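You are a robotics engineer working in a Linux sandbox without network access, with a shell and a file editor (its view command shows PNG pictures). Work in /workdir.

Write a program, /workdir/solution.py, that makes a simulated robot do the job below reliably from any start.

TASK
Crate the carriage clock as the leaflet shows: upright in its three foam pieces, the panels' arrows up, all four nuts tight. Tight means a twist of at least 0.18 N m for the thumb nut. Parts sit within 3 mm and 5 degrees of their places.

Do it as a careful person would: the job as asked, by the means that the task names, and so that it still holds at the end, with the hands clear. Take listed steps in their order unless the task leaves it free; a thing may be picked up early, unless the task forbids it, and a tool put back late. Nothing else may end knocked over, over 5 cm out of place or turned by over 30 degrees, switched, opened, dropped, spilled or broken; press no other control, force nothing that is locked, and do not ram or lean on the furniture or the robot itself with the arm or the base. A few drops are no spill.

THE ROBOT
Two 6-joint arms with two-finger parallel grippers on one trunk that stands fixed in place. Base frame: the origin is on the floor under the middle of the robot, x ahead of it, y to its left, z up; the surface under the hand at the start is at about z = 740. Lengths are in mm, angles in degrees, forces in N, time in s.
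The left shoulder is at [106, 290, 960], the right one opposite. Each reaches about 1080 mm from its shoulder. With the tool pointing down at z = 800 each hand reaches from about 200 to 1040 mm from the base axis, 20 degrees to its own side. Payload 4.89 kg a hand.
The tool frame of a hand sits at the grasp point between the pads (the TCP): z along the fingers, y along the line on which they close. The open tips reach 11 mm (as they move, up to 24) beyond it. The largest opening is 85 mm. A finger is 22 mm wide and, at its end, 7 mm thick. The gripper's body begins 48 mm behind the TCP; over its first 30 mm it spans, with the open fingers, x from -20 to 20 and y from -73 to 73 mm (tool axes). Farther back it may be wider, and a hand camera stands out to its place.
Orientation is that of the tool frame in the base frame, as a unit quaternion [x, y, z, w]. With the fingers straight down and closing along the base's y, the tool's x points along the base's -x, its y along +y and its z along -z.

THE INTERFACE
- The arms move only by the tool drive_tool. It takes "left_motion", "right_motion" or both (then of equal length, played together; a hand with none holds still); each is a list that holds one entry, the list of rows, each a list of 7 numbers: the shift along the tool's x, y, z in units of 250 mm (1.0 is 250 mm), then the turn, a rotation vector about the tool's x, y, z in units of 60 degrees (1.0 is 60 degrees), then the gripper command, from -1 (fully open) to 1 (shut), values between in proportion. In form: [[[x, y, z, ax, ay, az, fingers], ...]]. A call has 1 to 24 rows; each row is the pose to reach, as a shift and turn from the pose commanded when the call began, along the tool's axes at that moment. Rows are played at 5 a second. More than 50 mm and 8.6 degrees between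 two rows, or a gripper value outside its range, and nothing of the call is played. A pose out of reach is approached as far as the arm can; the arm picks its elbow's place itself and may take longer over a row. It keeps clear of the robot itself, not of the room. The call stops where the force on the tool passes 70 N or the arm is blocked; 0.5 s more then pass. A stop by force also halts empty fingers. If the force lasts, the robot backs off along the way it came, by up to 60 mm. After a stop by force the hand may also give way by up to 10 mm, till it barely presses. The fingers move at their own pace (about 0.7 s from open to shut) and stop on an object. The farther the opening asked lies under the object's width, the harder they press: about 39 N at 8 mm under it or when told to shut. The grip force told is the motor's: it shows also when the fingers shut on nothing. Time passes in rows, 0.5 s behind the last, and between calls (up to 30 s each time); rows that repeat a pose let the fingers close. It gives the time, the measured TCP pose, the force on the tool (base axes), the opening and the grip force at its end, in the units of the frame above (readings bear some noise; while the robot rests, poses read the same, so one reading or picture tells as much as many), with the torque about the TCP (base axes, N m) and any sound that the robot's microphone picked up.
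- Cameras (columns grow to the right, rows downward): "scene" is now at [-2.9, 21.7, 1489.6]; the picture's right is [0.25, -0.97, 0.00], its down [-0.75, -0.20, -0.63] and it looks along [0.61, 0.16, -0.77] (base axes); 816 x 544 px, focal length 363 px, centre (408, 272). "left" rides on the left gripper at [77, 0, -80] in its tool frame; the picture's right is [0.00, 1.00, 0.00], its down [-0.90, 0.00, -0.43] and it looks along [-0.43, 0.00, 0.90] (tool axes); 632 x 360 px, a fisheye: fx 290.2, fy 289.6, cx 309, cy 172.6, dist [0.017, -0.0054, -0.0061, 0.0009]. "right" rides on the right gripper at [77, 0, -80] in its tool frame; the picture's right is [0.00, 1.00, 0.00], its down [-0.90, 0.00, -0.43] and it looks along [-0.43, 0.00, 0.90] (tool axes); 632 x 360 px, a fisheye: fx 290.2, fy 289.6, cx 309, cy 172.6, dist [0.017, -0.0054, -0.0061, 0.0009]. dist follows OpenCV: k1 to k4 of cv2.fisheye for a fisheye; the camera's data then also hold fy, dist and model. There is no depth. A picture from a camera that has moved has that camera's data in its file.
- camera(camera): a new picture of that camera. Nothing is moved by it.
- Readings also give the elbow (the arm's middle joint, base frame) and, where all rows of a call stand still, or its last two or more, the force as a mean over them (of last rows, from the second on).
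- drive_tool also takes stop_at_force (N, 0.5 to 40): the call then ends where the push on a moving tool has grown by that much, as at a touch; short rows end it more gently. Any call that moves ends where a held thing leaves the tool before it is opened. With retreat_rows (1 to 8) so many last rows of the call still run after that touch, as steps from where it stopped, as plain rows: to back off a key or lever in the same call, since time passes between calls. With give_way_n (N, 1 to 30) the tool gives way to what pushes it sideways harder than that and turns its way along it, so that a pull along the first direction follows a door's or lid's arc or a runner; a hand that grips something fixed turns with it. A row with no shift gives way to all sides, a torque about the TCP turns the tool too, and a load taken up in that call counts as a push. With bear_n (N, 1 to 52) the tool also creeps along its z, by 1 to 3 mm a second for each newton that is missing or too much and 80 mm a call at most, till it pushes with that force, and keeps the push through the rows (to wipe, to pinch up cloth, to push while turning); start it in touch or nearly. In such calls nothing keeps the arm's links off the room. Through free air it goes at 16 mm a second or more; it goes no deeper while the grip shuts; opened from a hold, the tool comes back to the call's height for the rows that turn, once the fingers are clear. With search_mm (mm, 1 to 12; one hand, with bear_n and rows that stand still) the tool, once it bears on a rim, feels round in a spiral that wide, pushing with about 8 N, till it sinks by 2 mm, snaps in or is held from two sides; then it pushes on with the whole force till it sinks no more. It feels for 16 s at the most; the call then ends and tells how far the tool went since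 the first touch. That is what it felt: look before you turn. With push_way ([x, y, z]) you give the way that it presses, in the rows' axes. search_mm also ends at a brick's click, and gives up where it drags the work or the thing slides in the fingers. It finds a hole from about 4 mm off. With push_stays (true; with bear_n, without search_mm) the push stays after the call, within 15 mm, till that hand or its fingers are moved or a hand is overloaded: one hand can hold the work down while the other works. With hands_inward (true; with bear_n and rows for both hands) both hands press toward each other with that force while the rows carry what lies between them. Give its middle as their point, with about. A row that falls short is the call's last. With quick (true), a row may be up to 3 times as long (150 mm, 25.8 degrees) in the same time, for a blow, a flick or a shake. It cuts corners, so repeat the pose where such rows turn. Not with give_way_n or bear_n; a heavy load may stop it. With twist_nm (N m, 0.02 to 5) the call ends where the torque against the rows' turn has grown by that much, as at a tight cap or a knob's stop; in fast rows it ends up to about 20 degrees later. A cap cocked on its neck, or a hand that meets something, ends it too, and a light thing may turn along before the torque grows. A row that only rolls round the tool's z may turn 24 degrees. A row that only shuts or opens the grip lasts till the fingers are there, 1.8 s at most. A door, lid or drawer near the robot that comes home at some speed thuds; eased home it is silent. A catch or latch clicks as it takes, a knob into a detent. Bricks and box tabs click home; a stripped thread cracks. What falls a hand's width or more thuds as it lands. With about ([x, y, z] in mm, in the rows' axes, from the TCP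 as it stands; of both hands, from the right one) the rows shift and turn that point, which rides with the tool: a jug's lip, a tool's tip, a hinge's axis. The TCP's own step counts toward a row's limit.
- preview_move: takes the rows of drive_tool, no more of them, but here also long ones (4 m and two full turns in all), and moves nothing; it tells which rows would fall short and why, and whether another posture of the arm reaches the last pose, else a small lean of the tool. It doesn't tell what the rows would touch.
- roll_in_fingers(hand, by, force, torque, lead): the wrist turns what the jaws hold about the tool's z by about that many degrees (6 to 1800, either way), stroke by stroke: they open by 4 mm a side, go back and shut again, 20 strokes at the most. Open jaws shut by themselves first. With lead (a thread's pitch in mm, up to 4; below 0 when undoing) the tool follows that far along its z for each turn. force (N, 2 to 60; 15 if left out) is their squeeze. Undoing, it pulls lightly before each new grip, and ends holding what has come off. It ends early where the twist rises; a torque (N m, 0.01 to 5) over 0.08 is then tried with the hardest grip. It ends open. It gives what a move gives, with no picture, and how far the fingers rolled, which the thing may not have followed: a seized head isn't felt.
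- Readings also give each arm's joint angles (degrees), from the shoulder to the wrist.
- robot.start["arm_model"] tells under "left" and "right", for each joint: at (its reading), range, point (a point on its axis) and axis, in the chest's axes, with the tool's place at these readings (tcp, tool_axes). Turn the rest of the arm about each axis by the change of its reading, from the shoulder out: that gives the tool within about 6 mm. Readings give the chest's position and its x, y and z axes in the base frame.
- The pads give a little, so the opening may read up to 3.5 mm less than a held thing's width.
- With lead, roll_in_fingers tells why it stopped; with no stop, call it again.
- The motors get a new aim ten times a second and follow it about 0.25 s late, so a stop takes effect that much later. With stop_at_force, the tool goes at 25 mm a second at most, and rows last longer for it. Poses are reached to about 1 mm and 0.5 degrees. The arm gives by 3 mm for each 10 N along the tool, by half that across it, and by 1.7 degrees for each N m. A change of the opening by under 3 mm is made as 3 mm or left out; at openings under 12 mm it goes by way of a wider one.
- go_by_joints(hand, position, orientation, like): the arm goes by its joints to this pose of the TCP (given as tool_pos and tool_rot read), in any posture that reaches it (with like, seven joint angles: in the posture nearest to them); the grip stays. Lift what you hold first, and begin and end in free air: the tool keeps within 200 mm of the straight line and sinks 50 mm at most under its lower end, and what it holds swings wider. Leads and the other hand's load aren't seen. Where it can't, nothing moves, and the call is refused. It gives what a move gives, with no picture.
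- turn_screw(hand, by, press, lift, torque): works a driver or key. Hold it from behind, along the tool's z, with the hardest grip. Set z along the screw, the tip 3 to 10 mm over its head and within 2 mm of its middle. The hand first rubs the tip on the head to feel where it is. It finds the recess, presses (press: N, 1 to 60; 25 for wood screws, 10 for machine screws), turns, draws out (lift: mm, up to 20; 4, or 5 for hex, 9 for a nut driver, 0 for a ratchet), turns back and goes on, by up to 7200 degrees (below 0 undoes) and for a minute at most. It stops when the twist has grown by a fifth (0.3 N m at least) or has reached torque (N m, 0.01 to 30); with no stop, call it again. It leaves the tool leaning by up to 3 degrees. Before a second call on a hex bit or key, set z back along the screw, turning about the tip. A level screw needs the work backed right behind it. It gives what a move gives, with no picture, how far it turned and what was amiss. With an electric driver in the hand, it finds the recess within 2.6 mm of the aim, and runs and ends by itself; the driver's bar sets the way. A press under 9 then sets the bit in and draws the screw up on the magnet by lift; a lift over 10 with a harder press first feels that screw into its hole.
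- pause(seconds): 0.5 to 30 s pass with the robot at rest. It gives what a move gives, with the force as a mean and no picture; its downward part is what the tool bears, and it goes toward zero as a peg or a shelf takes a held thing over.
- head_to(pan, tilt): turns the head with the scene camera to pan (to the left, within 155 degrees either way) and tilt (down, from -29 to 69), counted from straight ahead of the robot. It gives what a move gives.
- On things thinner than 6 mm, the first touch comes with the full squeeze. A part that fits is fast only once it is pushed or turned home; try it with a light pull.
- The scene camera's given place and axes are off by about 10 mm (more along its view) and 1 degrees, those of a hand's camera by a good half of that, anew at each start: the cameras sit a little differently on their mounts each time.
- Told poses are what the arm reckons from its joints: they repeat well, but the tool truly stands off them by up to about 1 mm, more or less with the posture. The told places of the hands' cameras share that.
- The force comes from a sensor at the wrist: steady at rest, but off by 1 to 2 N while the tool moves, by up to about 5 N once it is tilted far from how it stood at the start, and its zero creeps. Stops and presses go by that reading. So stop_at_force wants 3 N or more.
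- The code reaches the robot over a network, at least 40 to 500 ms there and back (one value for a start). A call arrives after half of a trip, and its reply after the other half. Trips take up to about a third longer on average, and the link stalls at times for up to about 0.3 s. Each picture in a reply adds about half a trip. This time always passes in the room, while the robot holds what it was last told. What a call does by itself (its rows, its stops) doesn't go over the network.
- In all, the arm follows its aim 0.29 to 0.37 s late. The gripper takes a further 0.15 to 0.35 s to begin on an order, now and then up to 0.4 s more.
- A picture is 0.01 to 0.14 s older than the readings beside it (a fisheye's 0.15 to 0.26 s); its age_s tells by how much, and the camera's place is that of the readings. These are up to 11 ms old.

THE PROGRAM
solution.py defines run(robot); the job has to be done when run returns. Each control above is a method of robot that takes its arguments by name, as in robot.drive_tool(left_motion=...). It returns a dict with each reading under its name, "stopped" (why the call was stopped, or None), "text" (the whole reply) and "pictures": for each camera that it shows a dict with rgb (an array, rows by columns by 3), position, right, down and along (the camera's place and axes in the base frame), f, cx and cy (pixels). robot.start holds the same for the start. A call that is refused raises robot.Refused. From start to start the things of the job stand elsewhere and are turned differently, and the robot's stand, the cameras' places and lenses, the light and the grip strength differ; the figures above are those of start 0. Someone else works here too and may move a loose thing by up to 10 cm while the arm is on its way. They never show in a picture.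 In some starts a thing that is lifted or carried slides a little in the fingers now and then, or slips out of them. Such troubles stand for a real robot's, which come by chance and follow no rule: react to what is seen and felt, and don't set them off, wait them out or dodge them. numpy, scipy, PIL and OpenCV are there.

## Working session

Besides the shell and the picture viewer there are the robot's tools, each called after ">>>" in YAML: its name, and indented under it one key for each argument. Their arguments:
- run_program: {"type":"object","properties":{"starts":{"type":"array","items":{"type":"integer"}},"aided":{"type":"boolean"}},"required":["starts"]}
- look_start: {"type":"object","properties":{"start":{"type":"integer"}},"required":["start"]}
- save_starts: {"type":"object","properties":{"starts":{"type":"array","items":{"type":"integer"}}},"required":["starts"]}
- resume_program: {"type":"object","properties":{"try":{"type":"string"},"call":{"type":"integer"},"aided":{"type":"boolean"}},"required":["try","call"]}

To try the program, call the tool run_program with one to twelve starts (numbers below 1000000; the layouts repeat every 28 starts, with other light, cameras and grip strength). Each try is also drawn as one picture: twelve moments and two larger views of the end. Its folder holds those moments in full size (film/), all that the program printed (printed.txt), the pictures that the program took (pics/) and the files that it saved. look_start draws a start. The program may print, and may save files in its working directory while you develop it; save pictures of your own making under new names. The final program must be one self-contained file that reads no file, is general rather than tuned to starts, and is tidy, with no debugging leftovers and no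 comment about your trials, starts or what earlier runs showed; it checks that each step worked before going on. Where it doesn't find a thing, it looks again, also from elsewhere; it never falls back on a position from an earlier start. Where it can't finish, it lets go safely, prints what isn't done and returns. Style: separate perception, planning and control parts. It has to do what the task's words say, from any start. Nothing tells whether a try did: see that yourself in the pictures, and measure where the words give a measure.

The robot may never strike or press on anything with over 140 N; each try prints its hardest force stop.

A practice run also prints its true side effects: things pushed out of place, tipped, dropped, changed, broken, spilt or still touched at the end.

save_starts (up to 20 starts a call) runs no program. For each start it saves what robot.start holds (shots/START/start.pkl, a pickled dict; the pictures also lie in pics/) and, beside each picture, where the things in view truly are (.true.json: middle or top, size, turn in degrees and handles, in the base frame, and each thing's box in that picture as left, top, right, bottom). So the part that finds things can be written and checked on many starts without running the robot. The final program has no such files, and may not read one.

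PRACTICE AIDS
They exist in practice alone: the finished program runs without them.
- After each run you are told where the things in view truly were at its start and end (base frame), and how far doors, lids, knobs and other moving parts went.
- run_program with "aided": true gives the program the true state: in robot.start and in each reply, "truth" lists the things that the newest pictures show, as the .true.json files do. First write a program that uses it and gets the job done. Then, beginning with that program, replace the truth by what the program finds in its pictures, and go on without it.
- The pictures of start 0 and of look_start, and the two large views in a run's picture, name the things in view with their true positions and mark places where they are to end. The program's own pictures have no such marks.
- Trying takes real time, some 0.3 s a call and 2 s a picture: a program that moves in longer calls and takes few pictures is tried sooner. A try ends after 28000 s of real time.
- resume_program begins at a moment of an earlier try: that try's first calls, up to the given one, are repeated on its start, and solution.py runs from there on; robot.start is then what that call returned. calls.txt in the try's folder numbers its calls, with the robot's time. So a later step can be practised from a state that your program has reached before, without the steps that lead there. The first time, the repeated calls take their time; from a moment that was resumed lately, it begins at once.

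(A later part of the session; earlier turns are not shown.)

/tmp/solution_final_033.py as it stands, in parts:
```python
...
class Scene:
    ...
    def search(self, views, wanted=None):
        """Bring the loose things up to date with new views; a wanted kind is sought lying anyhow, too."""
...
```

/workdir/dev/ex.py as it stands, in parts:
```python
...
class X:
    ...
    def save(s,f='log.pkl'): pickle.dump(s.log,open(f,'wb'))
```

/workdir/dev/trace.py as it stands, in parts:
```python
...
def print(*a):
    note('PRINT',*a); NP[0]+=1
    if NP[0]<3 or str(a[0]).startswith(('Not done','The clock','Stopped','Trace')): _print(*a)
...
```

```bash
cd /workdir; grep -i "roll" runs/027_start140/log.txt | cut -c1-700 | head -14; echo ....; grep -hi "roll" runs/*/log.txt | sed 's/-\?[0-9][0-9.]*/N/g' | cut -c1-420 | sort | uniq -c | sort -rn | head -20; sed -n 148,156p src/b_shapes.py; grep -n NUT_HEIGHT src/b_shapes.py
```

```text
....
    148    #N roll_ l by=N lead=N torque=N N t N [N N N] F[N N N] w N N  {'fingers rolled': N, 'strokes': N}  M [N, N, N]
     74    #N roll_ l by=N lead=N torque=N N t N [N N N] F[N N N] w N N the twist at the wrist rose to the torque asked for {'fingers rolled': N, 'strokes': N}  M [N, N, N]
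     50   rolled t: N left_tool_pos: [N, N, N] left_tool_rot: [N, N, N, N] left_force: [N, N, N] left_mean force: [N, N, N] left_ft_torque: [N, N, N] left_grip_width: N left_finger_force: N left_joint angles: [N, N, N, N, N, N, N] left_elbow: [N, N, N] right_tool_pos: [N, N, N] right_tool_rot: [N
     38   rolled t: N left_tool_pos: [N, N, N] left_tool_rot: [N, N, N, N] left_force: [N, N, N] left_mean force: [N, N, N] left_ft_torque: [N, N, N] left_grip_width: N left_finger_force: N left_joint angles: [N, N, N, N, N, N, N] left_elbow: [N, N, N] right_tool_pos: [N, N, N] right_tool_rot: [N, N
     17   rolled t: N left_tool_pos: [N, N, N] left_tool_rot: [N, N, N, N] left_force: [N, N, N] left_mean force: [N, N, N] left_ft_torque: [N, N, N] left_grip_width: N left_finger_force: N left_joint angles: [N, N, N, N, N, N, N] left_elbow: [N, N, N] right_tool_pos: [N, N, N] right_tool_rot: [N, 
      8   rolled t: N left_tool_pos: [N, N, N] left_tool_rot: [N, N, N, N] left_force: [N, N, N] left_mean force: [N, N, N] left_ft_torque: [N, N, N] left_grip_width: N left_finger_force: N left_joint angles: [N, N, N, N, N, N, N] left_elbow: [N, N, N] right_tool_pos: [N, N, N] right_tool_rot: [N,
      6   rolled t: N left_tool_pos: [N, N, N] left_tool_rot: [N, N, N, N] left_force: [N, N, N] left_mean force: [N, N, N] left_ft_torque: [N, N, N] left_grip_width: N left_finger_force: N left_joint angles: [N, N, N, N, N, N, N] left_elbow: [N, N, N] right_tool_pos: [N, N, N] right_tool_rot: [N, N,
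      4    #N roll_ r by=N lead=N torque=N N t N [N N N] F[N N N] w N N  {'fingers rolled': N, 'strokes': N}  M [N, N, N]
      3   rolled t: N left_tool_pos: [N, N, N] left_tool_rot: [N, N, N, N] left_force: [N, N, N] left_mean force: [N, N, N] left_ft_torque: [N, N, N] left_grip_width: N left_finger_force: N left_joint angles: [N, N, N, N, N, N, N] left_elbow: [N, N, N] right_tool_pos: [N, N, N] right_tool_rot: [N, N, 
      3   rolled t: N left_tool_pos: [N, N, N] left_tool_rot: [N, N, N, N] left_force: [N, N, N] left_mean force: [N, N, N] left_ft_torque: [N, N, N] left_grip_width: N left_finger_force: N left_joint angles: [N, N, N, N, N, N, N] left_elbow: [N, N, N] right_tool_pos: [N, N, N] right_tool_rot: [-
      2   rolled t: N left_tool_pos: [N, N, N] left_tool_rot: [N, N, N, N] left_force: [N, N, N] left_mean force: [N, N, N] left_ft_torque: [N, N, N] left_grip_width: N left_finger_force: N left_joint angles: [N, N, N, N, N, N, N] left_elbow: [N, N, N] right_tool_pos: [N, N, N] right_tool_rot: [N, N, N
      2   rolled t: N left_tool_pos: [N, N, N] left_tool_rot: [N, N, N, N] left_force: [N, N, N] left_mean force: [N, N, N] left_ft_torque: [N, N, N] left_grip_width: N left_finger_force: N left_joint angles: [N, N, N, N, N, N, N] left_elbow: [N, N, N] right_tool_pos: [N, N, N] right_tool_rot: [N, N, -
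      2   rolled t: N left_tool_pos: [N, N, N] left_tool_rot: [N, N, N, N] left_force: [N, N, N] left_mean force: [N, N, N] left_ft_torque: [N, N, N] left_grip_width: N left_finger_force: N left_joint angles: [N, N, N, N, N, N, N] left_elbow: [N, N, N] right_tool_pos: [N, N, N] right_tool_rot: [
      2    #N roll_ r by=N lead=N torque=N N t N [N N N] F[N N N] w N N the twist at the wrist rose to the torque asked for {'fingers rolled': N, 'strokes': N}  M [N, N, N]
      1   rolled t: N left_tool_pos: [N, N, N] left_tool_rot: [N, N, N, N] left_force: [N, N, N] left_mean force: [N, N, N] left_ft_torque: [N, N, N] left_grip_width: N left_finger_force: N left_joint angles: [N, N, N, N, N, N, N] left_elbow: [N, N, N] right_tool_pos: [N, N, N] right_tool_rot: 
    "top": Shape([block(170, 170, 0, 6), block(90, 18, 6, 20)], rings=[(x, y, 6, -4.2, 1) for x, y in ROD_XY]),
    "bar": Shape([block(170, 24, 0, 12)], rings=[(ROD_OFFSET * a, 0, 12, -4.2, 1) for a in (-1, 1)]),
    "nut": Shape(rings=[(0, 0, NUT_HEIGHT, 13.6, 1), (0, 0, NUT_HEIGHT, -3.0, 1), (0, 0, 5, 13.6, -1),
                        (0, 0, 0, 8.5, -1), (0, 0, 0, -3.0, -1)],
                 rods=[(0, 0, 6, NUT_HEIGHT, 13.6), (0, 0, 0, 4, 8.5)],
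                 extras=[block(*size, 5, NUT_HEIGHT) for size in ((26, 7), (23, 13), (13, 23), (7, 26))]
                 + [block(12, 12, 0, 5)], step=2.5),
    "pegboard": Shape([block(110, 110, 0, 8)], extras=[block(6, 6, 8, 26, 34 * a, 34 * b) for a, b in CORNERS]),
    "rack": Shape([block(150, 150, 0, 6)]),
123:NUT_HEIGHT = 16.0
150:    "nut": Shape(rings=[(0, 0, NUT_HEIGHT, 13.6, 1), (0, 0, NUT_HEIGHT, -3.0, 1), (0, 0, 5, 13.6, -1),
152:                 rods=[(0, 0, 6, NUT_HEIGHT, 13.6), (0, 0, 0, 4, 8.5)],
153:                 extras=[block(*size, 5, NUT_HEIGHT) for size in ((26, 7), (23, 13), (13, 23), (7, 26))]
```

```bash
cd /workdir; grep -h "^ *#[0-9]* roll_" runs/026_start139/log.txt runs/022_start82/log.txt | cut -c1-260 | head -30; echo; grep -h "^ *rolled t" runs/*/log.txt | python3 -c "
import sys,re,collections
c=collections.Counter()
for l in sys.stdin:
    t=l.split('head pan')[-1]
    c[re.sub(r'-?\d[\d.]*','N',t)[:600]]+=1
for k,v in c.most_common(): print(v,k)
"; echo; grep -h "^ *#[0-9]* roll_" runs/*/log.txt | sed 's/-\?[0-9][0-9.]*/N/g' | sort | uniq -c | sort -rn | cut -c1-300
```

```text
   #384 roll_ l by=1080 lead=1.0 torque=0.3 0 t 1049.5 [592.8 262.8 923.7] F[1.4 -0.1 1.2] w 38.7 0.0  {'fingers rolled': 1070.0, 'strokes': 7}  M [-0.01, 0.22, -0.05]
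   #386 roll_ l by=1080 lead=1.0 torque=0.3 0 t 1126.4 [592.4 262.3 924.7] F[1.5 -0.2 0.7] w 38.7 0.0  {'fingers rolled': 900.0, 'strokes': 6}  M [0.02, 0.23, -0.06]
   #387 roll_ l by=1080 lead=1.0 torque=0.3 0 t 1162.5 [593.1 262.5 924.4] F[0.9 -0.3 0.8] w 38.7 0.1 the twist at the wrist rose to the torque asked for {'fingers rolled': 200.0, 'strokes': 4}  M [0.01, 0.15, -0.06]
   #453 roll_ l by=1080 lead=1.0 torque=0.3 0 t 1073.8 [644.2 211.0 923.6] F[-0.5 0.8 -0.8] w 40.8 0.1  {'fingers rolled': 1070.0, 'strokes': 7}  M [-0.09, -0.07, 0.02]
   #455 roll_ l by=1080 lead=1.0 torque=0.3 0 t 1139.8 [643.9 211.5 923.6] F[0.4 -0.2 -0.6] w 40.8 0.2  {'fingers rolled': 900.0, 'strokes': 6}  M [0.05, 0.05, 0.0]
   #456 roll_ l by=1080 lead=1.0 torque=0.3 0 t 1175.9 [643.5 211.7 923.1] F[0.1 0.0 -0.4] w 40.8 0.0 the twist at the wrist rose to the torque asked for {'fingers rolled': 205.0, 'strokes': 4}  M [0.03, 0.01, 0.01]
   #490 roll_ l by=1080 lead=1.0 torque=0.3 0 t 1329.2 [641.0 75.5 924.5] F[0.0 0.6 -0.8] w 40.0 0.0  {'fingers rolled': 1070.0, 'strokes': 7}  M [-0.09, 0.0, 0.01]
   #492 roll_ l by=1080 lead=1.0 torque=0.3 0 t 1394.7 [642.0 76.0 925.8] F[0.0 0.0 -1.0] w 38.8 0.0  {'fingers rolled': 900.0, 'strokes': 6}  M [-0.01, 0.02, 0.02]
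   #493 roll_ l by=1080 lead=1.0 torque=0.3 0 t 1430.2 [641.8 75.9 925.8] F[-0.3 0.0 -0.4] w 38.8 0.1 the twist at the wrist rose to the torque asked for {'fingers rolled': 200.0, 'strokes': 4}  M [0.01, -0.04, 0.0]
   #527 roll_ l by=1080 lead=1.0 torque=0.3 0 t 1592.6 [506.1 213.9 923.9] F[0.0 -0.2 0.0] w 40.5 0.0  {'fingers rolled': 1060.0, 'strokes': 7}  M [0.02, 0.01, 0.0]
   #529 roll_ l by=1080 lead=1.0 torque=0.3 0 t 1659.4 [505.9 213.8 925.3] F[-0.7 0.0 -0.8] w 40.0 0.0  {'fingers rolled': 900.0, 'strokes': 6}  M [0.0, -0.07, 0.0]
   #530 roll_ l by=1080 lead=1.0 torque=0.3 0 t 1695.2 [506.4 213.9 925.1] F[-1.0 0.0 -1.1] w 38.8 0.0 the twist at the wrist rose to the torque asked for {'fingers rolled': 200.0, 'strokes': 4}  M [-0.02, -0.11, -0.01]
   #589 roll_ l by=1080 lead=1.0 torque=0.3 0 t 1864.6 [499.5 80.5 921.3] F[-1.1 -1.1 -0.9] w 38.5 0.0  {'fingers rolled': 1070.0, 'strokes': 7}  M [0.15, -0.12, -0.02]
   #591 roll_ l by=1080 lead=1.0 torque=0.3 0 t 1929.7 [499.9 80.8 922.3] F[-0.3 -0.6 -1.3] w 38.8 0.1  {'fingers rolled': 900.0, 'strokes': 6}  M [0.07, -0.02, 0.0]
   #592 roll_ l by=1080 lead=1.0 torque=0.3 0 t 1964.9 [499.5 80.3 921.6] F[-0.2 -1.0 -0.7] w 38.8 0.0 the twist at the wrist rose to the torque asked for {'fingers rolled': 200.0, 'strokes': 4}  M [0.12, -0.02, -0.01]

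50   rolled t: N left_tool_pos: [N, N, N] left_tool_rot: [N, N, N, N] left_force: [N, N, N] left_mean force: [N, N, N] left_ft_torque: [N, N, N] left_grip_width: N left_finger_force: N left_joint angles: [N, N, N, N, N, N, N] left_elbow: [N, N, N] right_tool_pos: [N, N, N] right_tool_rot: [N

38   rolled t: N left_tool_pos: [N, N, N] left_tool_rot: [N, N, N, N] left_force: [N, N, N] left_mean force: [N, N, N] left_ft_torque: [N, N, N] left_grip_width: N left_finger_force: N left_joint angles: [N, N, N, N, N, N, N] left_elbow: [N, N, N] right_tool_pos: [N, N, N] right_tool_rot: [N, N

17   rolled t: N left_tool_pos: [N, N, N] left_tool_rot: [N, N, N, N] left_force: [N, N, N] left_mean force: [N, N, N] left_ft_torque: [N, N, N] left_grip_width: N left_finger_force: N left_joint angles: [N, N, N, N, N, N, N] left_elbow: [N, N, N] right_tool_pos: [N, N, N] right_tool_rot: [N, 

8   rolled t: N left_tool_pos: [N, N, N] left_tool_rot: [N, N, N, N] left_force: [N, N, N] left_mean force: [N, N, N] left_ft_torque: [N, N, N] left_grip_width: N left_finger_force: N left_joint angles: [N, N, N, N, N, N, N] left_elbow: [N, N, N] right_tool_pos: [N, N, N] right_tool_rot: [N,

6   rolled t: N left_tool_pos: [N, N, N] left_tool_rot: [N, N, N, N] left_force: [N, N, N] left_mean force: [N, N, N] left_ft_torque: [N, N, N] left_grip_width: N left_finger_force: N left_joint angles: [N, N, N, N, N, N, N] left_elbow: [N, N, N] right_tool_pos: [N, N, N] right_tool_rot: [N, N,

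3   rolled t: N left_tool_pos: [N, N, N] left_tool_rot: [N, N, N, N] left_force: [N, N, N] left_mean force: [N, N, N] left_ft_torque: [N, N, N] left_grip_width: N left_finger_force: N left_joint angles: [N, N, N, N, N, N, N] left_elbow: [N, N, N] right_tool_pos: [N, N, N] right_tool_rot: [N, N, 

3   rolled t: N left_tool_pos: [N, N, N] left_tool_rot: [N, N, N, N] left_force: [N, N, N] left_mean force: [N, N, N] left_ft_torque: [N, N, N] left_grip_width: N left_finger_force: N left_joint angles: [N, N, N, N, N, N, N] left_elbow: [N, N, N] right_tool_pos: [N, N, N] right_tool_rot: [-

2   rolled t: N left_tool_pos: [N, N, N] left_tool_rot: [N, N, N, N] left_force: [N, N, N] left_mean force: [N, N, N] left_ft_torque: [N, N, N] left_grip_width: N left_finger_force: N left_joint angles: [N, N, N, N, N, N, N] left_elbow: [N, N, N] right_tool_pos: [N, N, N] right_tool_rot: [N, N, N

2   rolled t: N left_tool_pos: [N, N, N] left_tool_rot: [N, N, N, N] left_force: [N, N, N] left_mean force: [N, N, N] left_ft_torque: [N, N, N] left_grip_width: N left_finger_force: N left_joint angles: [N, N, N, N, N, N, N] left_elbow: [N, N, N] right_tool_pos: [N, N, N] right_tool_rot: [N, N, -

2   rolled t: N left_tool_pos: [N, N, N] left_tool_rot: [N, N, N, N] left_force: [N, N, N] left_mean force: [N, N, N] left_ft_torque: [N, N, N] left_grip_width: N left_finger_force: N left_joint angles: [N, N, N, N, N, N, N] left_elbow: [N, N, N] right_tool_pos: [N, N, N] right_tool_rot: [

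1   rolled t: N left_tool_pos: [N, N, N] left_tool_rot: [N, N, N, N] left_force: [N, N, N] left_mean force: [N, N, N] left_ft_torque: [N, N, N] left_grip_width: N left_finger_force: N left_joint angles: [N, N, N, N, N, N, N] left_elbow: [N, N, N] right_tool_pos: [N, N, N] right_tool_rot: 


    148    #N roll_ l by=N lead=N torque=N N t N [N N N] F[N N N] w N N  {'fingers rolled': N, 'strokes': N}  M [N, N, N]
     74    #N roll_ l by=N lead=N torque=N N t N [N N N] F[N N N] w N N the twist at the wrist rose to the torque asked for {'fingers rolled': N, 'strokes': N}  M [N, N, N]
      4    #N roll_ r by=N lead=N torque=N N t N [N N N] F[N N N] w N N  {'fingers rolled': N, 'strokes': N}  M [N, N, N]
      2    #N roll_ r by=N lead=N torque=N N t N [N N N] F[N N N] w N N the twist at the wrist rose to the torque asked for {'fingers rolled': N, 'strokes': N}  M [N, N, N]
```

```bash
cd /workdir; python3 - <<'E'
from PIL import Image
n=[621,623,670,672,687,701]
ims=[Image.open(f'runs/033_start238/pics/{k}_left.png').convert('RGB') for k in n]
W=Image.new('RGB',(632*3,360*2))
for i,im in enumerate(ims): W.paste(im,(632*(i%3),360*(i//3)))
W.save('/tmp/a.png')
E
```

```text
(no output)
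```

View /tmp/a.png

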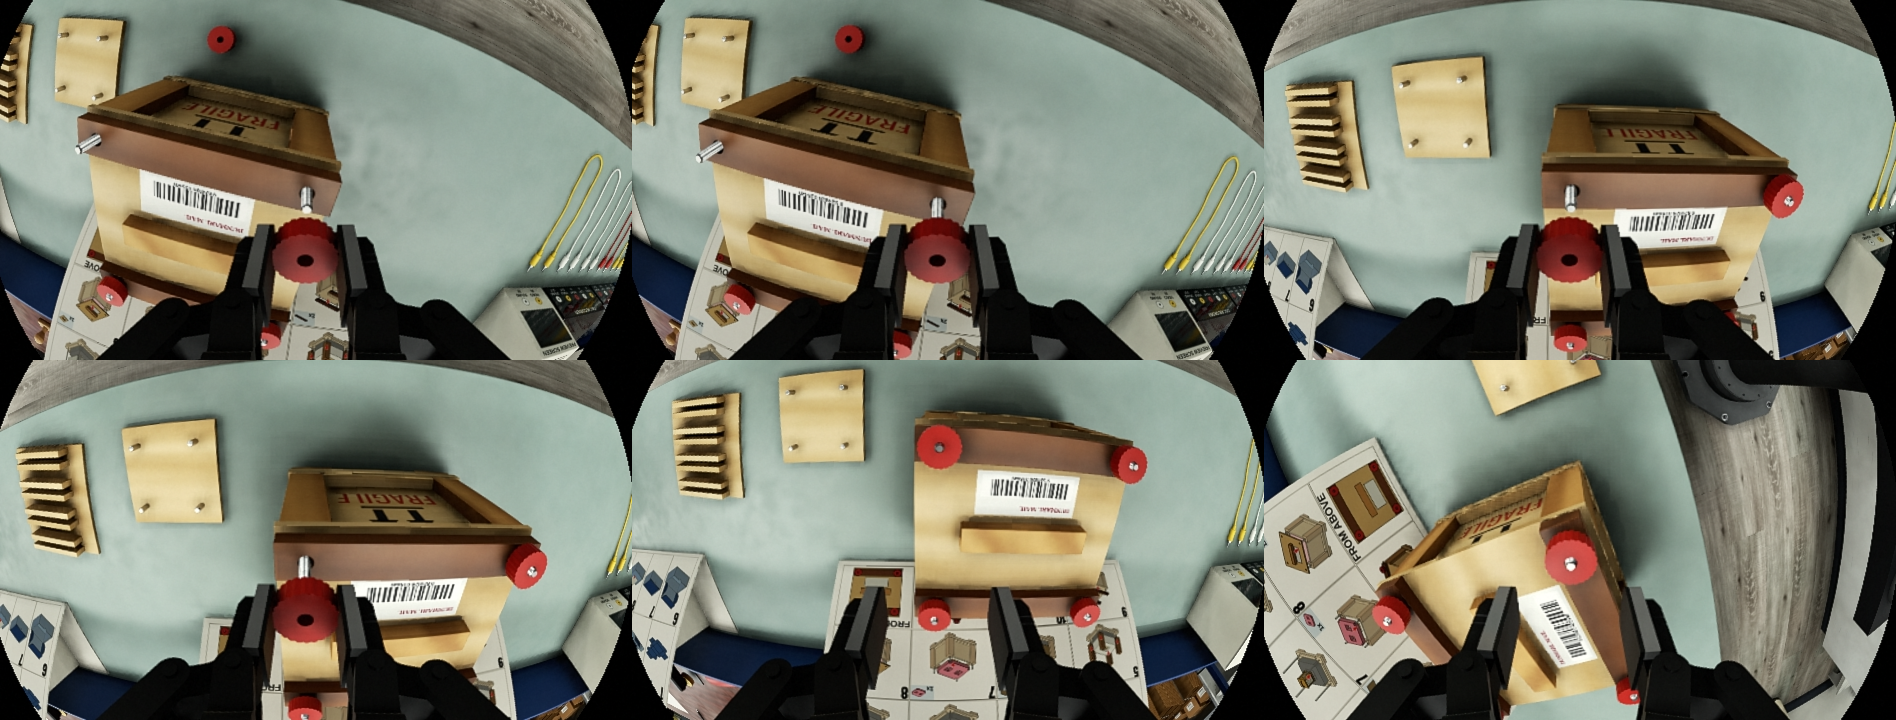

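```bash
cd /workdir; cmp solution.py /tmp/solution_final_033.py && cat > solution.py <<'E'
def run(robot):
    def show(name, r, t0):
        print(name, round(r["t"] - t0, 2), r["stopped"], r["left_grip_width"], r["left_tool_pos"], r["left_tool_rot"], r["left_joint angles"], "|", r["text"][-330:].replace("\n", " / "))
        return r["t"]
    g = 1 - 2 * 39 / 85
    r = robot.drive_tool(left_motion=[[[0, 0, 0, 0, 0, 0, g]] * 2])
    t = show("open39", r, 0)
    for k in range(2):
        t = show("roll", robot.roll_in_fingers(hand="left", by=1080, lead=1.0, torque=0.3), t)
    print(robot.start["arm_model"]["left"])
E
grep -A1 -B1 roll_in runs/030_start199/calls.txt | awk '/roll/{printf "%.1f ", $2-p} /^[0-9]/{p=$2}'
```

```text
65.8 64.2 39.0 67.6 64.0 34.9 67.3 63.4 35.7 60.3 61.8 16.4 2.8 2.6 66.0 63.3 62.8 40.8 2.6 66.3 65.1 42.1 2.7 2.6 66.1 64.1 43.1 64.2 2.6 67.1 64.1 2.7 2.6 2.6 66.4 63.7 70.7 61.8 38.5 66.5 63.5 63.6 62.1 16.2 66.2 63.7 63.7 63.0 63.6 
```

>>> run_program:
  starts: [238]
  aided: true

```text
start 238: the program ran to its end; ended at 7 s after 3 calls; force stops 0; side effects: none; picture: runs/034_start238/film.png
truly, at the start (base frame, mm): crate base middle [725.0, 95.0, 826.0], turned -90.0 degrees; foam cradle middle [640.0, 300.0, 757.0], turned -90.0 degrees; foam collar middle [792.0, 466.0, 767.0], turned -6.0 degrees; foam pad middle [630.0, 481.0, 750.0], turned -85.0 degrees; carriage clock middle [913.0, 432.0, 778.0], turned -1.0 degrees; corner post middle [555.0, -59.0, 795.0], turned -176.0 degrees; side panel middle [592.0, -311.0, 800.0], turned -98.0 degrees; corner post middle [785.0, -284.0, 795.0], turned -86.0 degrees; side panel middle [628.0, -322.0, 800.0], turned -98.0 degrees; corner post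 middle [667.0, -226.0, 769.0], turned 82.0 degrees; side panel middle [671.0, -323.0, 800.0], turned -98.0 degrees; corner post middle [610.0, 18.0, 763.0], turned -12.0 degrees; side panel middle [711.0, -327.0, 800.0], turned -98.0 degrees; crate top middle [915.0, -239.0, 750.0], turned -172.0 degrees; clamp bar middle [733.0, -95.0, 746.0], turned -85.0 degrees; clamp bar middle [788.0, -90.0, 746.0], turned -90.0 degrees
truly, at the end (base frame, mm): crate base middle [725.0, 95.0, 826.0], turned -90.0 degrees; foam cradle middle [640.0, 300.0, 757.0], turned -90.0 degrees; foam collar middle [792.0, 466.0, 767.0], turned -6.0 degrees; foam pad middle [630.0, 481.0, 750.0], turned -85.0 degrees; carriage clock middle [913.0, 432.0, 778.0], turned -1.0 degrees; corner post middle [555.0, -59.0, 795.0], turned -176.0 degrees; side panel middle [592.0, -311.0, 800.0], turned -98.0 degrees; corner post middle [785.0, -284.0, 795.0], turned -86.0 degrees; side panel middle [628.0, -322.0, 800.0], turned -98.0 degrees; corner post middle [667.0, -226.0, 769.0], turned 82.0 degrees; side panel middle [671.0, -323.0, 800.0], turned -98.0 degrees; corner post middle [610.0, 18.0, 763.0], turned -12.0 degrees; side panel middle [711.0, -327.0, 800.0], turned -98.0 degrees; crate top middle [915.0, -239.0, 750.0], turned -172.0 degrees; clamp bar middle [733.0, -95.0, 746.0], turned -85.0 degrees; clamp bar middle [788.0, -90.0, 746.0], turned -90.0 degrees
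open39 1.7 None 39.2 [638.2, 275.7, 1084.6] [0.0, 1.0, 0.0, 0.0] [1.0, 12.5, 0.0, 84.6, 97.1, 90.0, 1.0] | ght_grip_width: 85.3 / right_finger_force: 0.1 / right_joint angles: [7.2, 9.6, 0.0, 86.4, 96.0, 90.0, 7.2] / right_elbow: [129.9, -403.8, 1379.1] / left joints allow a turn about the tool's z of: [170.0, -170.0] / chest position: [0.1, 0.1, 960.1] / chest axes: [[1.0, 0.0, 0.0], [0.0, 1.0, 0.0], [0.0, 0.0, 1.0]] / head pan, tilt: [4.3, 45.4]
roll 2.9 the jaws are shut, and hold nothing 0.0 [638.2, 275.7, 1084.6] [0.0, 1.0, 0.0, 0.0] [1.0, 12.5, 0.0, 84.6, 97.1, 90.0, 1.0] | th: 85.3 / right_finger_force: 0.1 / right_joint angles: [7.2, 9.6, 0.0, 86.4, 96.0, 90.0, 7.2] / right_elbow: [129.9, -403.8, 1379.1] / chest position: [0.1, 0.1, 960.1] / chest axes: [[1.0, 0.0, 0.0], [0.0, 1.0, 0.0], [0.0, 0.0, 1.0]] / head pan, tilt: [4.3, 45.4] / fingers rolled: 0.0 / strokes: 0 / stopped: the jaws are shut, and hold nothing
roll 2.4 the jaws are shut, and hold nothing 0.0 [638.2, 275.7, 1084.6] [0.0, 1.0, 0.0, 0.0] [1.0, 12.5, 0.0, 84.6, 97.1, 90.0, 1.0] | th: 85.3 / right_finger_force: 0.1 / right_joint angles: [7.2, 9.6, 0.0, 86.4, 96.0, 90.0, 7.2] / right_elbow: [129.9, -403.8, 1379.1] / chest position: [0.1, 0.1, 960.1] / chest axes: [[1.0, 0.0, 0.0], [0.0, 1.0, 0.0], [0.0, 0.0, 1.0]] / head pan, tilt: [4.3, 45.4] / fingers rolled: 0.0 / strokes: 0 / stopped: the jaws are shut, and hold nothing
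{'at': [1.02, 12.47, 0.0, 84.6, 97.07, 90.0, 1.02], 'range': [[-170.0, 170.0], [-95.0, 112.0], [0.0, 0.0], [2.0, 164.0], [-66.0, 273.0], [-170.0, 170.0], [-175.0, 175.0]], 'point': [[60.0, 420.0, 0.0], [57.6, 282.0, 0.0], [57.6, 282.0, 0.0], [151.6, 411.4, 415.0], [540.6, 404.5, 366.7], [538.3, 277.5, 366.7], [638.3, 275.7, 266.7]], 'axis': [[0.0, 0.0, -1.0], [0.0178, 0.9998, 0.0], [0.0, 0.0, 0.0], [0.0178, 0.9998, 0.0], [-0.0178, -0.9998, 0.0], [0.9998, -0.0178, -0.0001], [0.0001, 0.0, 1.0]], 'slides': [False, False, False, False, False, False, False], 'tcp': [638.3, 275.7, 124.7], 'tool_axes': [[-1.0, 0.0, 0.0001], [0.0, 1.0, 0.0], [-0.0001, 0.0, -1.0]]}
```

```bash
cd /workdir; cp /tmp/solution_final_033.py solution.py; python3 - <<'E'
import glob,re
for f in sorted(glob.glob('runs/02[2-8]*/log.txt'))+sorted(glob.glob('runs/019*/log.txt')):
    L=open(f).read().split('\n'); row=[]; h=None; z=None
    for i,l in enumerate(L):
        m=re.match(r'\s*#\d+ (\w+).*? t ([\d.]+) \[([-\d. ]+)\] F\[([-\d. ]+)\]',l)
        if 'height' in l and not m:
            h=l.split('height')[-1].strip(); zh=z
        if m:
            z=float(m[3].split()[2])
            if m[1].startswith('roll'):
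                if not row:
                    try: row=[f, 'h',h[:5],'goal %.1f'%(zh-float(h.split()[0])),'start %.1f'%zprev]
                    except Exception as e: row=[f,str(h)]
                row.append('%.1f(F%s, %s)'%(z,m[4].split()[2],re.search(r"rolled': ([\d.]+)",l)[1]))
                if 'torque asked' in l: print(*row); row=[]
            zprev=z
E
```

```text
runs/022_start74/log.txt h 4.67 goal 921.6 start 926.3 924.4(F-0.3, 1060.0) 925.6(F-0.5, 900.0) 925.3(F-0.4, 202.0)
runs/022_start74/log.txt h 4.36 goal 920.8 start 925.2 922.0(F-0.9, 1080.0) 922.4(F-0.8, 910.0) 922.2(F0.0, 129.0)
runs/022_start74/log.txt h 14.81 goal 922.4 start 926.4 924.0(F-0.5, 1050.0) 925.1(F-0.2, 900.0) 924.9(F-1.1, 228.0)
runs/022_start74/log.txt h 6.0 goal 919.3 start 925.3 923.1(F-0.7, 1080.0) 922.1(F-0.1, 900.0) 921.6(F-0.4, 202.0)
runs/022_start82/log.txt h 14.77 goal 921.6 start 925.9 923.6(F-0.8, 1070.0) 923.6(F-0.6, 900.0) 923.1(F-0.4, 205.0)
runs/022_start82/log.txt h 3.5 goal 922.6 start 926.1 924.5(F-0.8, 1070.0) 925.8(F-1.0, 900.0) 925.8(F-0.4, 200.0)
runs/022_start82/log.txt h 14.25 goal 922.4 start 925.9 923.9(F0.0, 1060.0) 925.3(F-0.8, 900.0) 925.1(F-1.1, 200.0)
runs/022_start82/log.txt h 15.43 goal 921.5 start 924.9 921.3(F-0.9, 1070.0) 922.3(F-1.3, 900.0) 921.6(F-0.7, 200.0)
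runs/022_start83/log.txt h 7.83 goal 923.2 start 931.0 929.5(F0.4, 1050.0) 929.9(F0.1, 900.0) 929.8(F0.3, 423.0)
runs/022_start83/log.txt h 16.25 goal 921.2 start 924.7 922.0(F0.0, 1070.0) 922.6(F0.3, 900.0) 922.4(F0.2, 205.0)
runs/022_start83/log.txt h 8.53 goal 921.2 start 929.7 927.5(F0.1, 1050.0) 929.0(F0.6, 900.0) 929.2(F0.1, 681.0)
runs/022_start83/log.txt h 16.75 goal 922.4 start 926.2 924.2(F-0.1, 1070.0) 924.5(F-0.1, 900.0) 924.0(F-0.6, 204.0)
runs/022_start86/log.txt h 16.04 goal 922.2 start 925.7 923.7(F-0.2, 1080.0) 923.8(F0.4, 900.0) 923.1(F0.0, 181.0)
runs/022_start86/log.txt h 16.85 goal 922.1 start 926.4 923.9(F-0.8, 1080.0) 924.1(F-0.2, 900.0) 924.0(F0.0, 199.0)
runs/022_start86/log.txt h 4.14 goal 922.2 start 926.3 923.0(F-0.4, 1080.0) 923.4(F0.2, 910.0) 923.4(F-0.2, 181.0)
runs/022_start86/log.txt h 3.98 goal 922.0 start 926.0 923.6(F-0.2, 1080.0) 923.3(F0.8, 900.0) 923.0(F0.0, 204.0)
runs/026_start119/log.txt h 14.6 goal 921.7 start 924.4 922.0(F-0.3, 1080.0) 922.6(F0.0, 900.0) 922.3(F-0.6, 201.0)
runs/026_start134/log.txt h 4.31 goal 921.1 start 925.4 923.1(F-0.7, 1080.0) 923.8(F-1.3, 900.0) 923.3(F0.2, 182.0)
runs/026_start136/log.txt h 13.94 goal 921.8 start 924.6 921.8(F-0.3, 1020.0) 923.0(F-0.4, 900.0) 922.5(F-0.6, 249.0)
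runs/026_start136/log.txt h 16.01 goal 921.9 start 925.5 923.4(F-0.7, 1030.0) 923.8(F-0.3, 900.0) 923.4(F-0.2, 234.0)
runs/026_start136/log.txt h 14.24 goal 922.3 start 925.9 923.3(F0.5, 1060.0) 925.4(F0.4, 900.0) 925.3(F0.5, 203.0)
runs/026_start136/log.txt h 4.41 goal 921.2 start 925.6 923.7(F0.4, 1080.0) 923.6(F0.9, 910.0) 923.7(F0.7, 198.0)
runs/026_start139/log.txt h 15.93 goal 921.9 start 925.1 923.7(F1.2, 1070.0) 924.7(F0.7, 900.0) 924.4(F0.8, 200.0)
runs/028_start168/log.txt h 15.57 goal 922.5 start 925.8 922.6(F0.5, 1050.0) 922.8(F0.1, 900.0) 921.9(F-0.1, 199.0)
runs/028_start168/log.txt h 15.68 goal 921.8 start 925.0 923.1(F0.0, 1060.0) 924.5(F0.5, 900.0) 924.5(F0.3, 199.0)
runs/028_start168/log.txt h 3.11 goal 921.7 start 924.8 923.3(F0.9, 1050.0) 926.1(F0.6, 900.0) 925.7(F0.7, 224.0)
runs/028_start168/log.txt h 3.78 goal 921.8 start 925.6 923.1(F-0.1, 1060.0) 922.7(F0.6, 900.0) 922.1(F-0.1, 213.0)
runs/028_start172/log.txt h 15.75 goal 922.2 start 925.3 924.2(F0.0, 1050.0) 924.5(F-0.2, 900.0) 924.6(F0.0, 253.0)
runs/028_start172/log.txt h 15.93 goal 921.8 start 925.5 922.8(F0.2, 1070.0) 924.3(F0.9, 900.0) 924.4(F-0.5, 201.0)
runs/028_start172/log.txt h 15.79 goal 922.6 start 926.0 922.9(F0.0, 1040.0) 924.6(F0.2, 900.0) 924.3(F0.1, 226.0)
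runs/028_start172/log.txt h 4.95 goal 921.1 start 926.1 923.2(F0.1, 1080.0) 924.7(F0.7, 900.0) 924.5(F0.0, 201.0)
runs/028_start173/log.txt h 14.0 goal 921.8 start 924.9 922.8(F-0.1, 1050.0) 922.6(F0.1, 900.0) 922.1(F0.0, 199.0)
runs/028_start173/log.txt h 4.25 goal 920.8 start 925.0 922.3(F0.1, 1070.0) 923.5(F0.0, 900.0) 923.4(F-0.3, 199.0)
runs/028_start173/log.txt h 14.58 goal 921.9 start 925.5 923.3(F0.0, 1040.0) 924.6(F-0.6, 900.0) 924.7(F-0.7, 225.0)
runs/028_start173/log.txt h 4.88 goal 920.9 start 925.8 922.8(F-0.2, 1080.0) 922.1(F-0.2, 900.0) 921.8(F-0.1, 199.0)
runs/028_start177/log.txt h 15.87 goal 922.4 start 925.8 923.4(F-0.1, 1060.0) 925.7(F-0.5, 900.0) 925.6(F-0.8, 251.0)
runs/028_start177/log.txt h 14.45 goal 922.9 start 926.0 924.3(F-0.2, 1070.0) 924.3(F-0.2, 910.0) 923.7(F-0.2, 181.0)
runs/028_start177/log.txt h 15.18 goal 921.2 start 925.7 923.0(F0.2, 1050.0) 923.5(F0.0, 900.0) 923.4(F0.0, 200.0)
runs/028_start177/log.txt h 5.22 goal 921.0 start 926.2 924.4(F0.2, 1080.0) 925.3(F-0.1, 900.0) 925.5(F0.2, 181.0)
runs/028_start181/log.txt h 4.08 goal 922.1 start 926.2 924.1(F0.3, 1040.0) 924.3(F-0.6, 900.0) 924.2(F-0.1, 227.0)
runs/028_start181/log.txt h 14.95 goal 921.9 start 925.8 924.2(F-0.2, 1050.0) 925.5(F0.6, 900.0) 925.1(F0.3, 202.0)
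runs/028_start181/log.txt h 3.78 goal 922.0 start 925.8 924.9(F-0.1, 1050.0) 926.1(F0.4, 900.0) 925.8(F0.5, 227.0)
runs/028_start181/log.txt h 4.95 goal 920.1 start 925.1 921.7(F0.0, 1080.0) 921.5(F-0.4, 910.0) 920.7(F-0.4, 181.0)
runs/028_start182/log.txt h 14.51 goal 917.8 start 920.9 918.3(F-0.6, 1080.0) 918.1(F-0.8, 720.0) 918.0(F-0.5, 307.0)
runs/028_start182/log.txt h 14.18 goal 922.0 start 925.9 922.4(F-0.6, 1070.0) 923.6(F-0.8, 900.0) 923.7(F-0.5, 203.0)
runs/028_start182/log.txt h 15.8 goal 923.3 start 926.7 924.6(F-0.1, 1060.0) 924.2(F-0.2, 900.0) 923.3(F-0.4, 209.0)
runs/028_start182/log.txt h 3.59 goal 922.2 start 925.8 924.6(F-0.4, 1070.0) 925.1(F-0.4, 900.0) 925.2(F-0.3, 204.0)
runs/019_start56/log.txt h 13.04 goal 923.2 start 926.0 924.1(F0.6, 1050.0) 924.6(F0.2, 900.0) 924.7(F0.7, 227.0)
runs/019_start56/log.txt h 3.17 goal 922.6 start 925.8 922.9(F0.4, 1060.0) 921.8(F0.4, 900.0) 921.8(F0.1, 201.0)
runs/019_start56/log.txt h 16.36 goal 922.2 start 926.1 924.6(F-0.1, 1060.0) 925.6(F-0.1, 900.0) 925.4(F0.3, 201.0)
runs/019_start56/log.txt h 16.39 goal 922.2 start 926.2 923.8(F-0.2, 1080.0) 923.8(F-0.2, 900.0) 923.8(F-0.4, 181.0)
runs/019_start57/log.txt h 13.91 goal 922.9 start 924.8 922.1(F1.9, 1080.0) 922.9(F0.8, 900.0) 922.8(F0.6, 182.0)
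runs/019_start57/log.txt h 14.98 goal 923.0 start 925.6 922.9(F0.3, 1080.0) 922.6(F0.5, 910.0) 922.2(F0.9, 181.0)
runs/019_start57/log.txt h 15.28 goal 923.7 start 926.6 923.9(F0.6, 1060.0) 924.3(F0.8, 900.0) 923.6(F0.5, 229.0)
runs/019_start57/log.txt h 15.42 goal 923.0 start 925.7 923.7(F-0.1, 1080.0) 924.1(F0.7, 900.0) 923.4(F0.7, 203.0)
runs/019_start60/log.txt h 14.85 goal 921.4 start 925.5 922.9(F0.0, 1040.0) 924.6(F0.1, 900.0) 924.3(F0.3, 229.0)
runs/019_start60/log.txt h 3.63 goal 922.0 start 925.6 924.2(F0.0, 1050.0) 923.9(F-0.1, 900.0) 923.3(F-0.7, 209.0)
runs/019_start60/log.txt h 4.85 goal 921.2 start 926.1 922.5(F-0.4, 1050.0) 922.0(F-0.2, 900.0) 922.1(F-0.2, 203.0)
runs/019_start60/log.txt h 15.71 goal 921.4 start 925.4 924.0(F-0.3, 1080.0) 924.4(F-0.4, 900.0) 924.3(F-0.5, 181.0)
runs/019_start61/log.txt h 4.53 goal 921.5 start 926.0 923.6(F-0.4, 1050.0) 923.5(F-0.1, 900.0) 923.4(F-0.6, 253.0)
runs/019_start61/log.txt h 18.08 goal 920.9 start 926.5 922.7(F-0.1, 1080.0) 923.4(F0.3, 900.0) 923.2(F-0.1, 181.0)
runs/019_start61/log.txt h 4.63 goal 921.0 start 925.6 922.4(F0.1, 1060.0) 921.9(F-0.5, 900.0) 921.5(F-0.1, 202.0)
runs/019_start61/log.txt h 5.47 goal 920.7 start 926.2 925.1(F-0.3, 1070.0) 926.5(F-0.2, 900.0) 926.7(F0.5, 181.0)
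runs/019_start65/log.txt h 16.35 goal 922.1 start 926.0 923.8(F-1.2, 1060.0) 924.6(F-0.7, 900.0) 924.4(F-0.4, 203.0)
runs/019_start65/log.txt h 16.03 goal 923.1 start 926.6 923.7(F-0.8, 1060.0) 924.7(F-0.8, 900.0) 924.0(F-0.7, 203.0)
runs/019_start65/log.txt h 16.66 goal 922.2 start 926.1 923.4(F-0.8, 1050.0) 923.9(F-0.9, 900.0) 923.6(F-0.9, 203.0)
runs/019_start65/log.txt h 14.92 goal 922.0 start 926.1 924.2(F-0.8, 1080.0) 924.8(F-0.5, 900.0) 924.1(F-0.2, 203.0)
runs/019_start69/log.txt h 4.18 goal 921.4 start 925.6 923.7(F0.0, 1060.0) 924.6(F-0.1, 900.0) 923.7(F-0.1, 200.0)
runs/019_start69/log.txt h 3.72 goal 922.4 start 926.1 923.9(F0.3, 1070.0) 923.5(F0.4, 900.0) 923.4(F0.0, 199.0)
runs/019_start69/log.txt h 15.94 goal 922.9 start 926.3 925.0(F0.4, 1060.0) 925.7(F0.4, 900.0) 925.4(F0.5, 204.0)
runs/019_start69/log.txt h 16.18 goal 921.6 start 925.0 922.3(F0.4, 1060.0) 922.8(F0.4, 900.0) 922.2(F0.7, 229.0)
runs/019_start70/log.txt h 15.93 goal 923.0 start 926.2 924.6(F0.6, 1060.0) 925.9(F0.4, 900.0) 925.9(F0.3, 200.0)
runs/019_start70/log.txt h 16.79 goal 921.2 start 924.5 922.3(F0.1, 1080.0) 923.4(F0.3, 920.0) 923.3(F0.3, 128.0)
runs/019_start70/log.txt h 14.76 goal 922.5 start 926.1 924.8(F-0.1, 1060.0) 924.6(F0.6, 900.0) 924.5(F0.3, 200.0)
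runs/019_start70/log.txt h 16.69 goal 921.4 start 925.6 923.0(F0.2, 1070.0) 923.5(F0.2, 900.0) 923.3(F0.1, 200.0)
```

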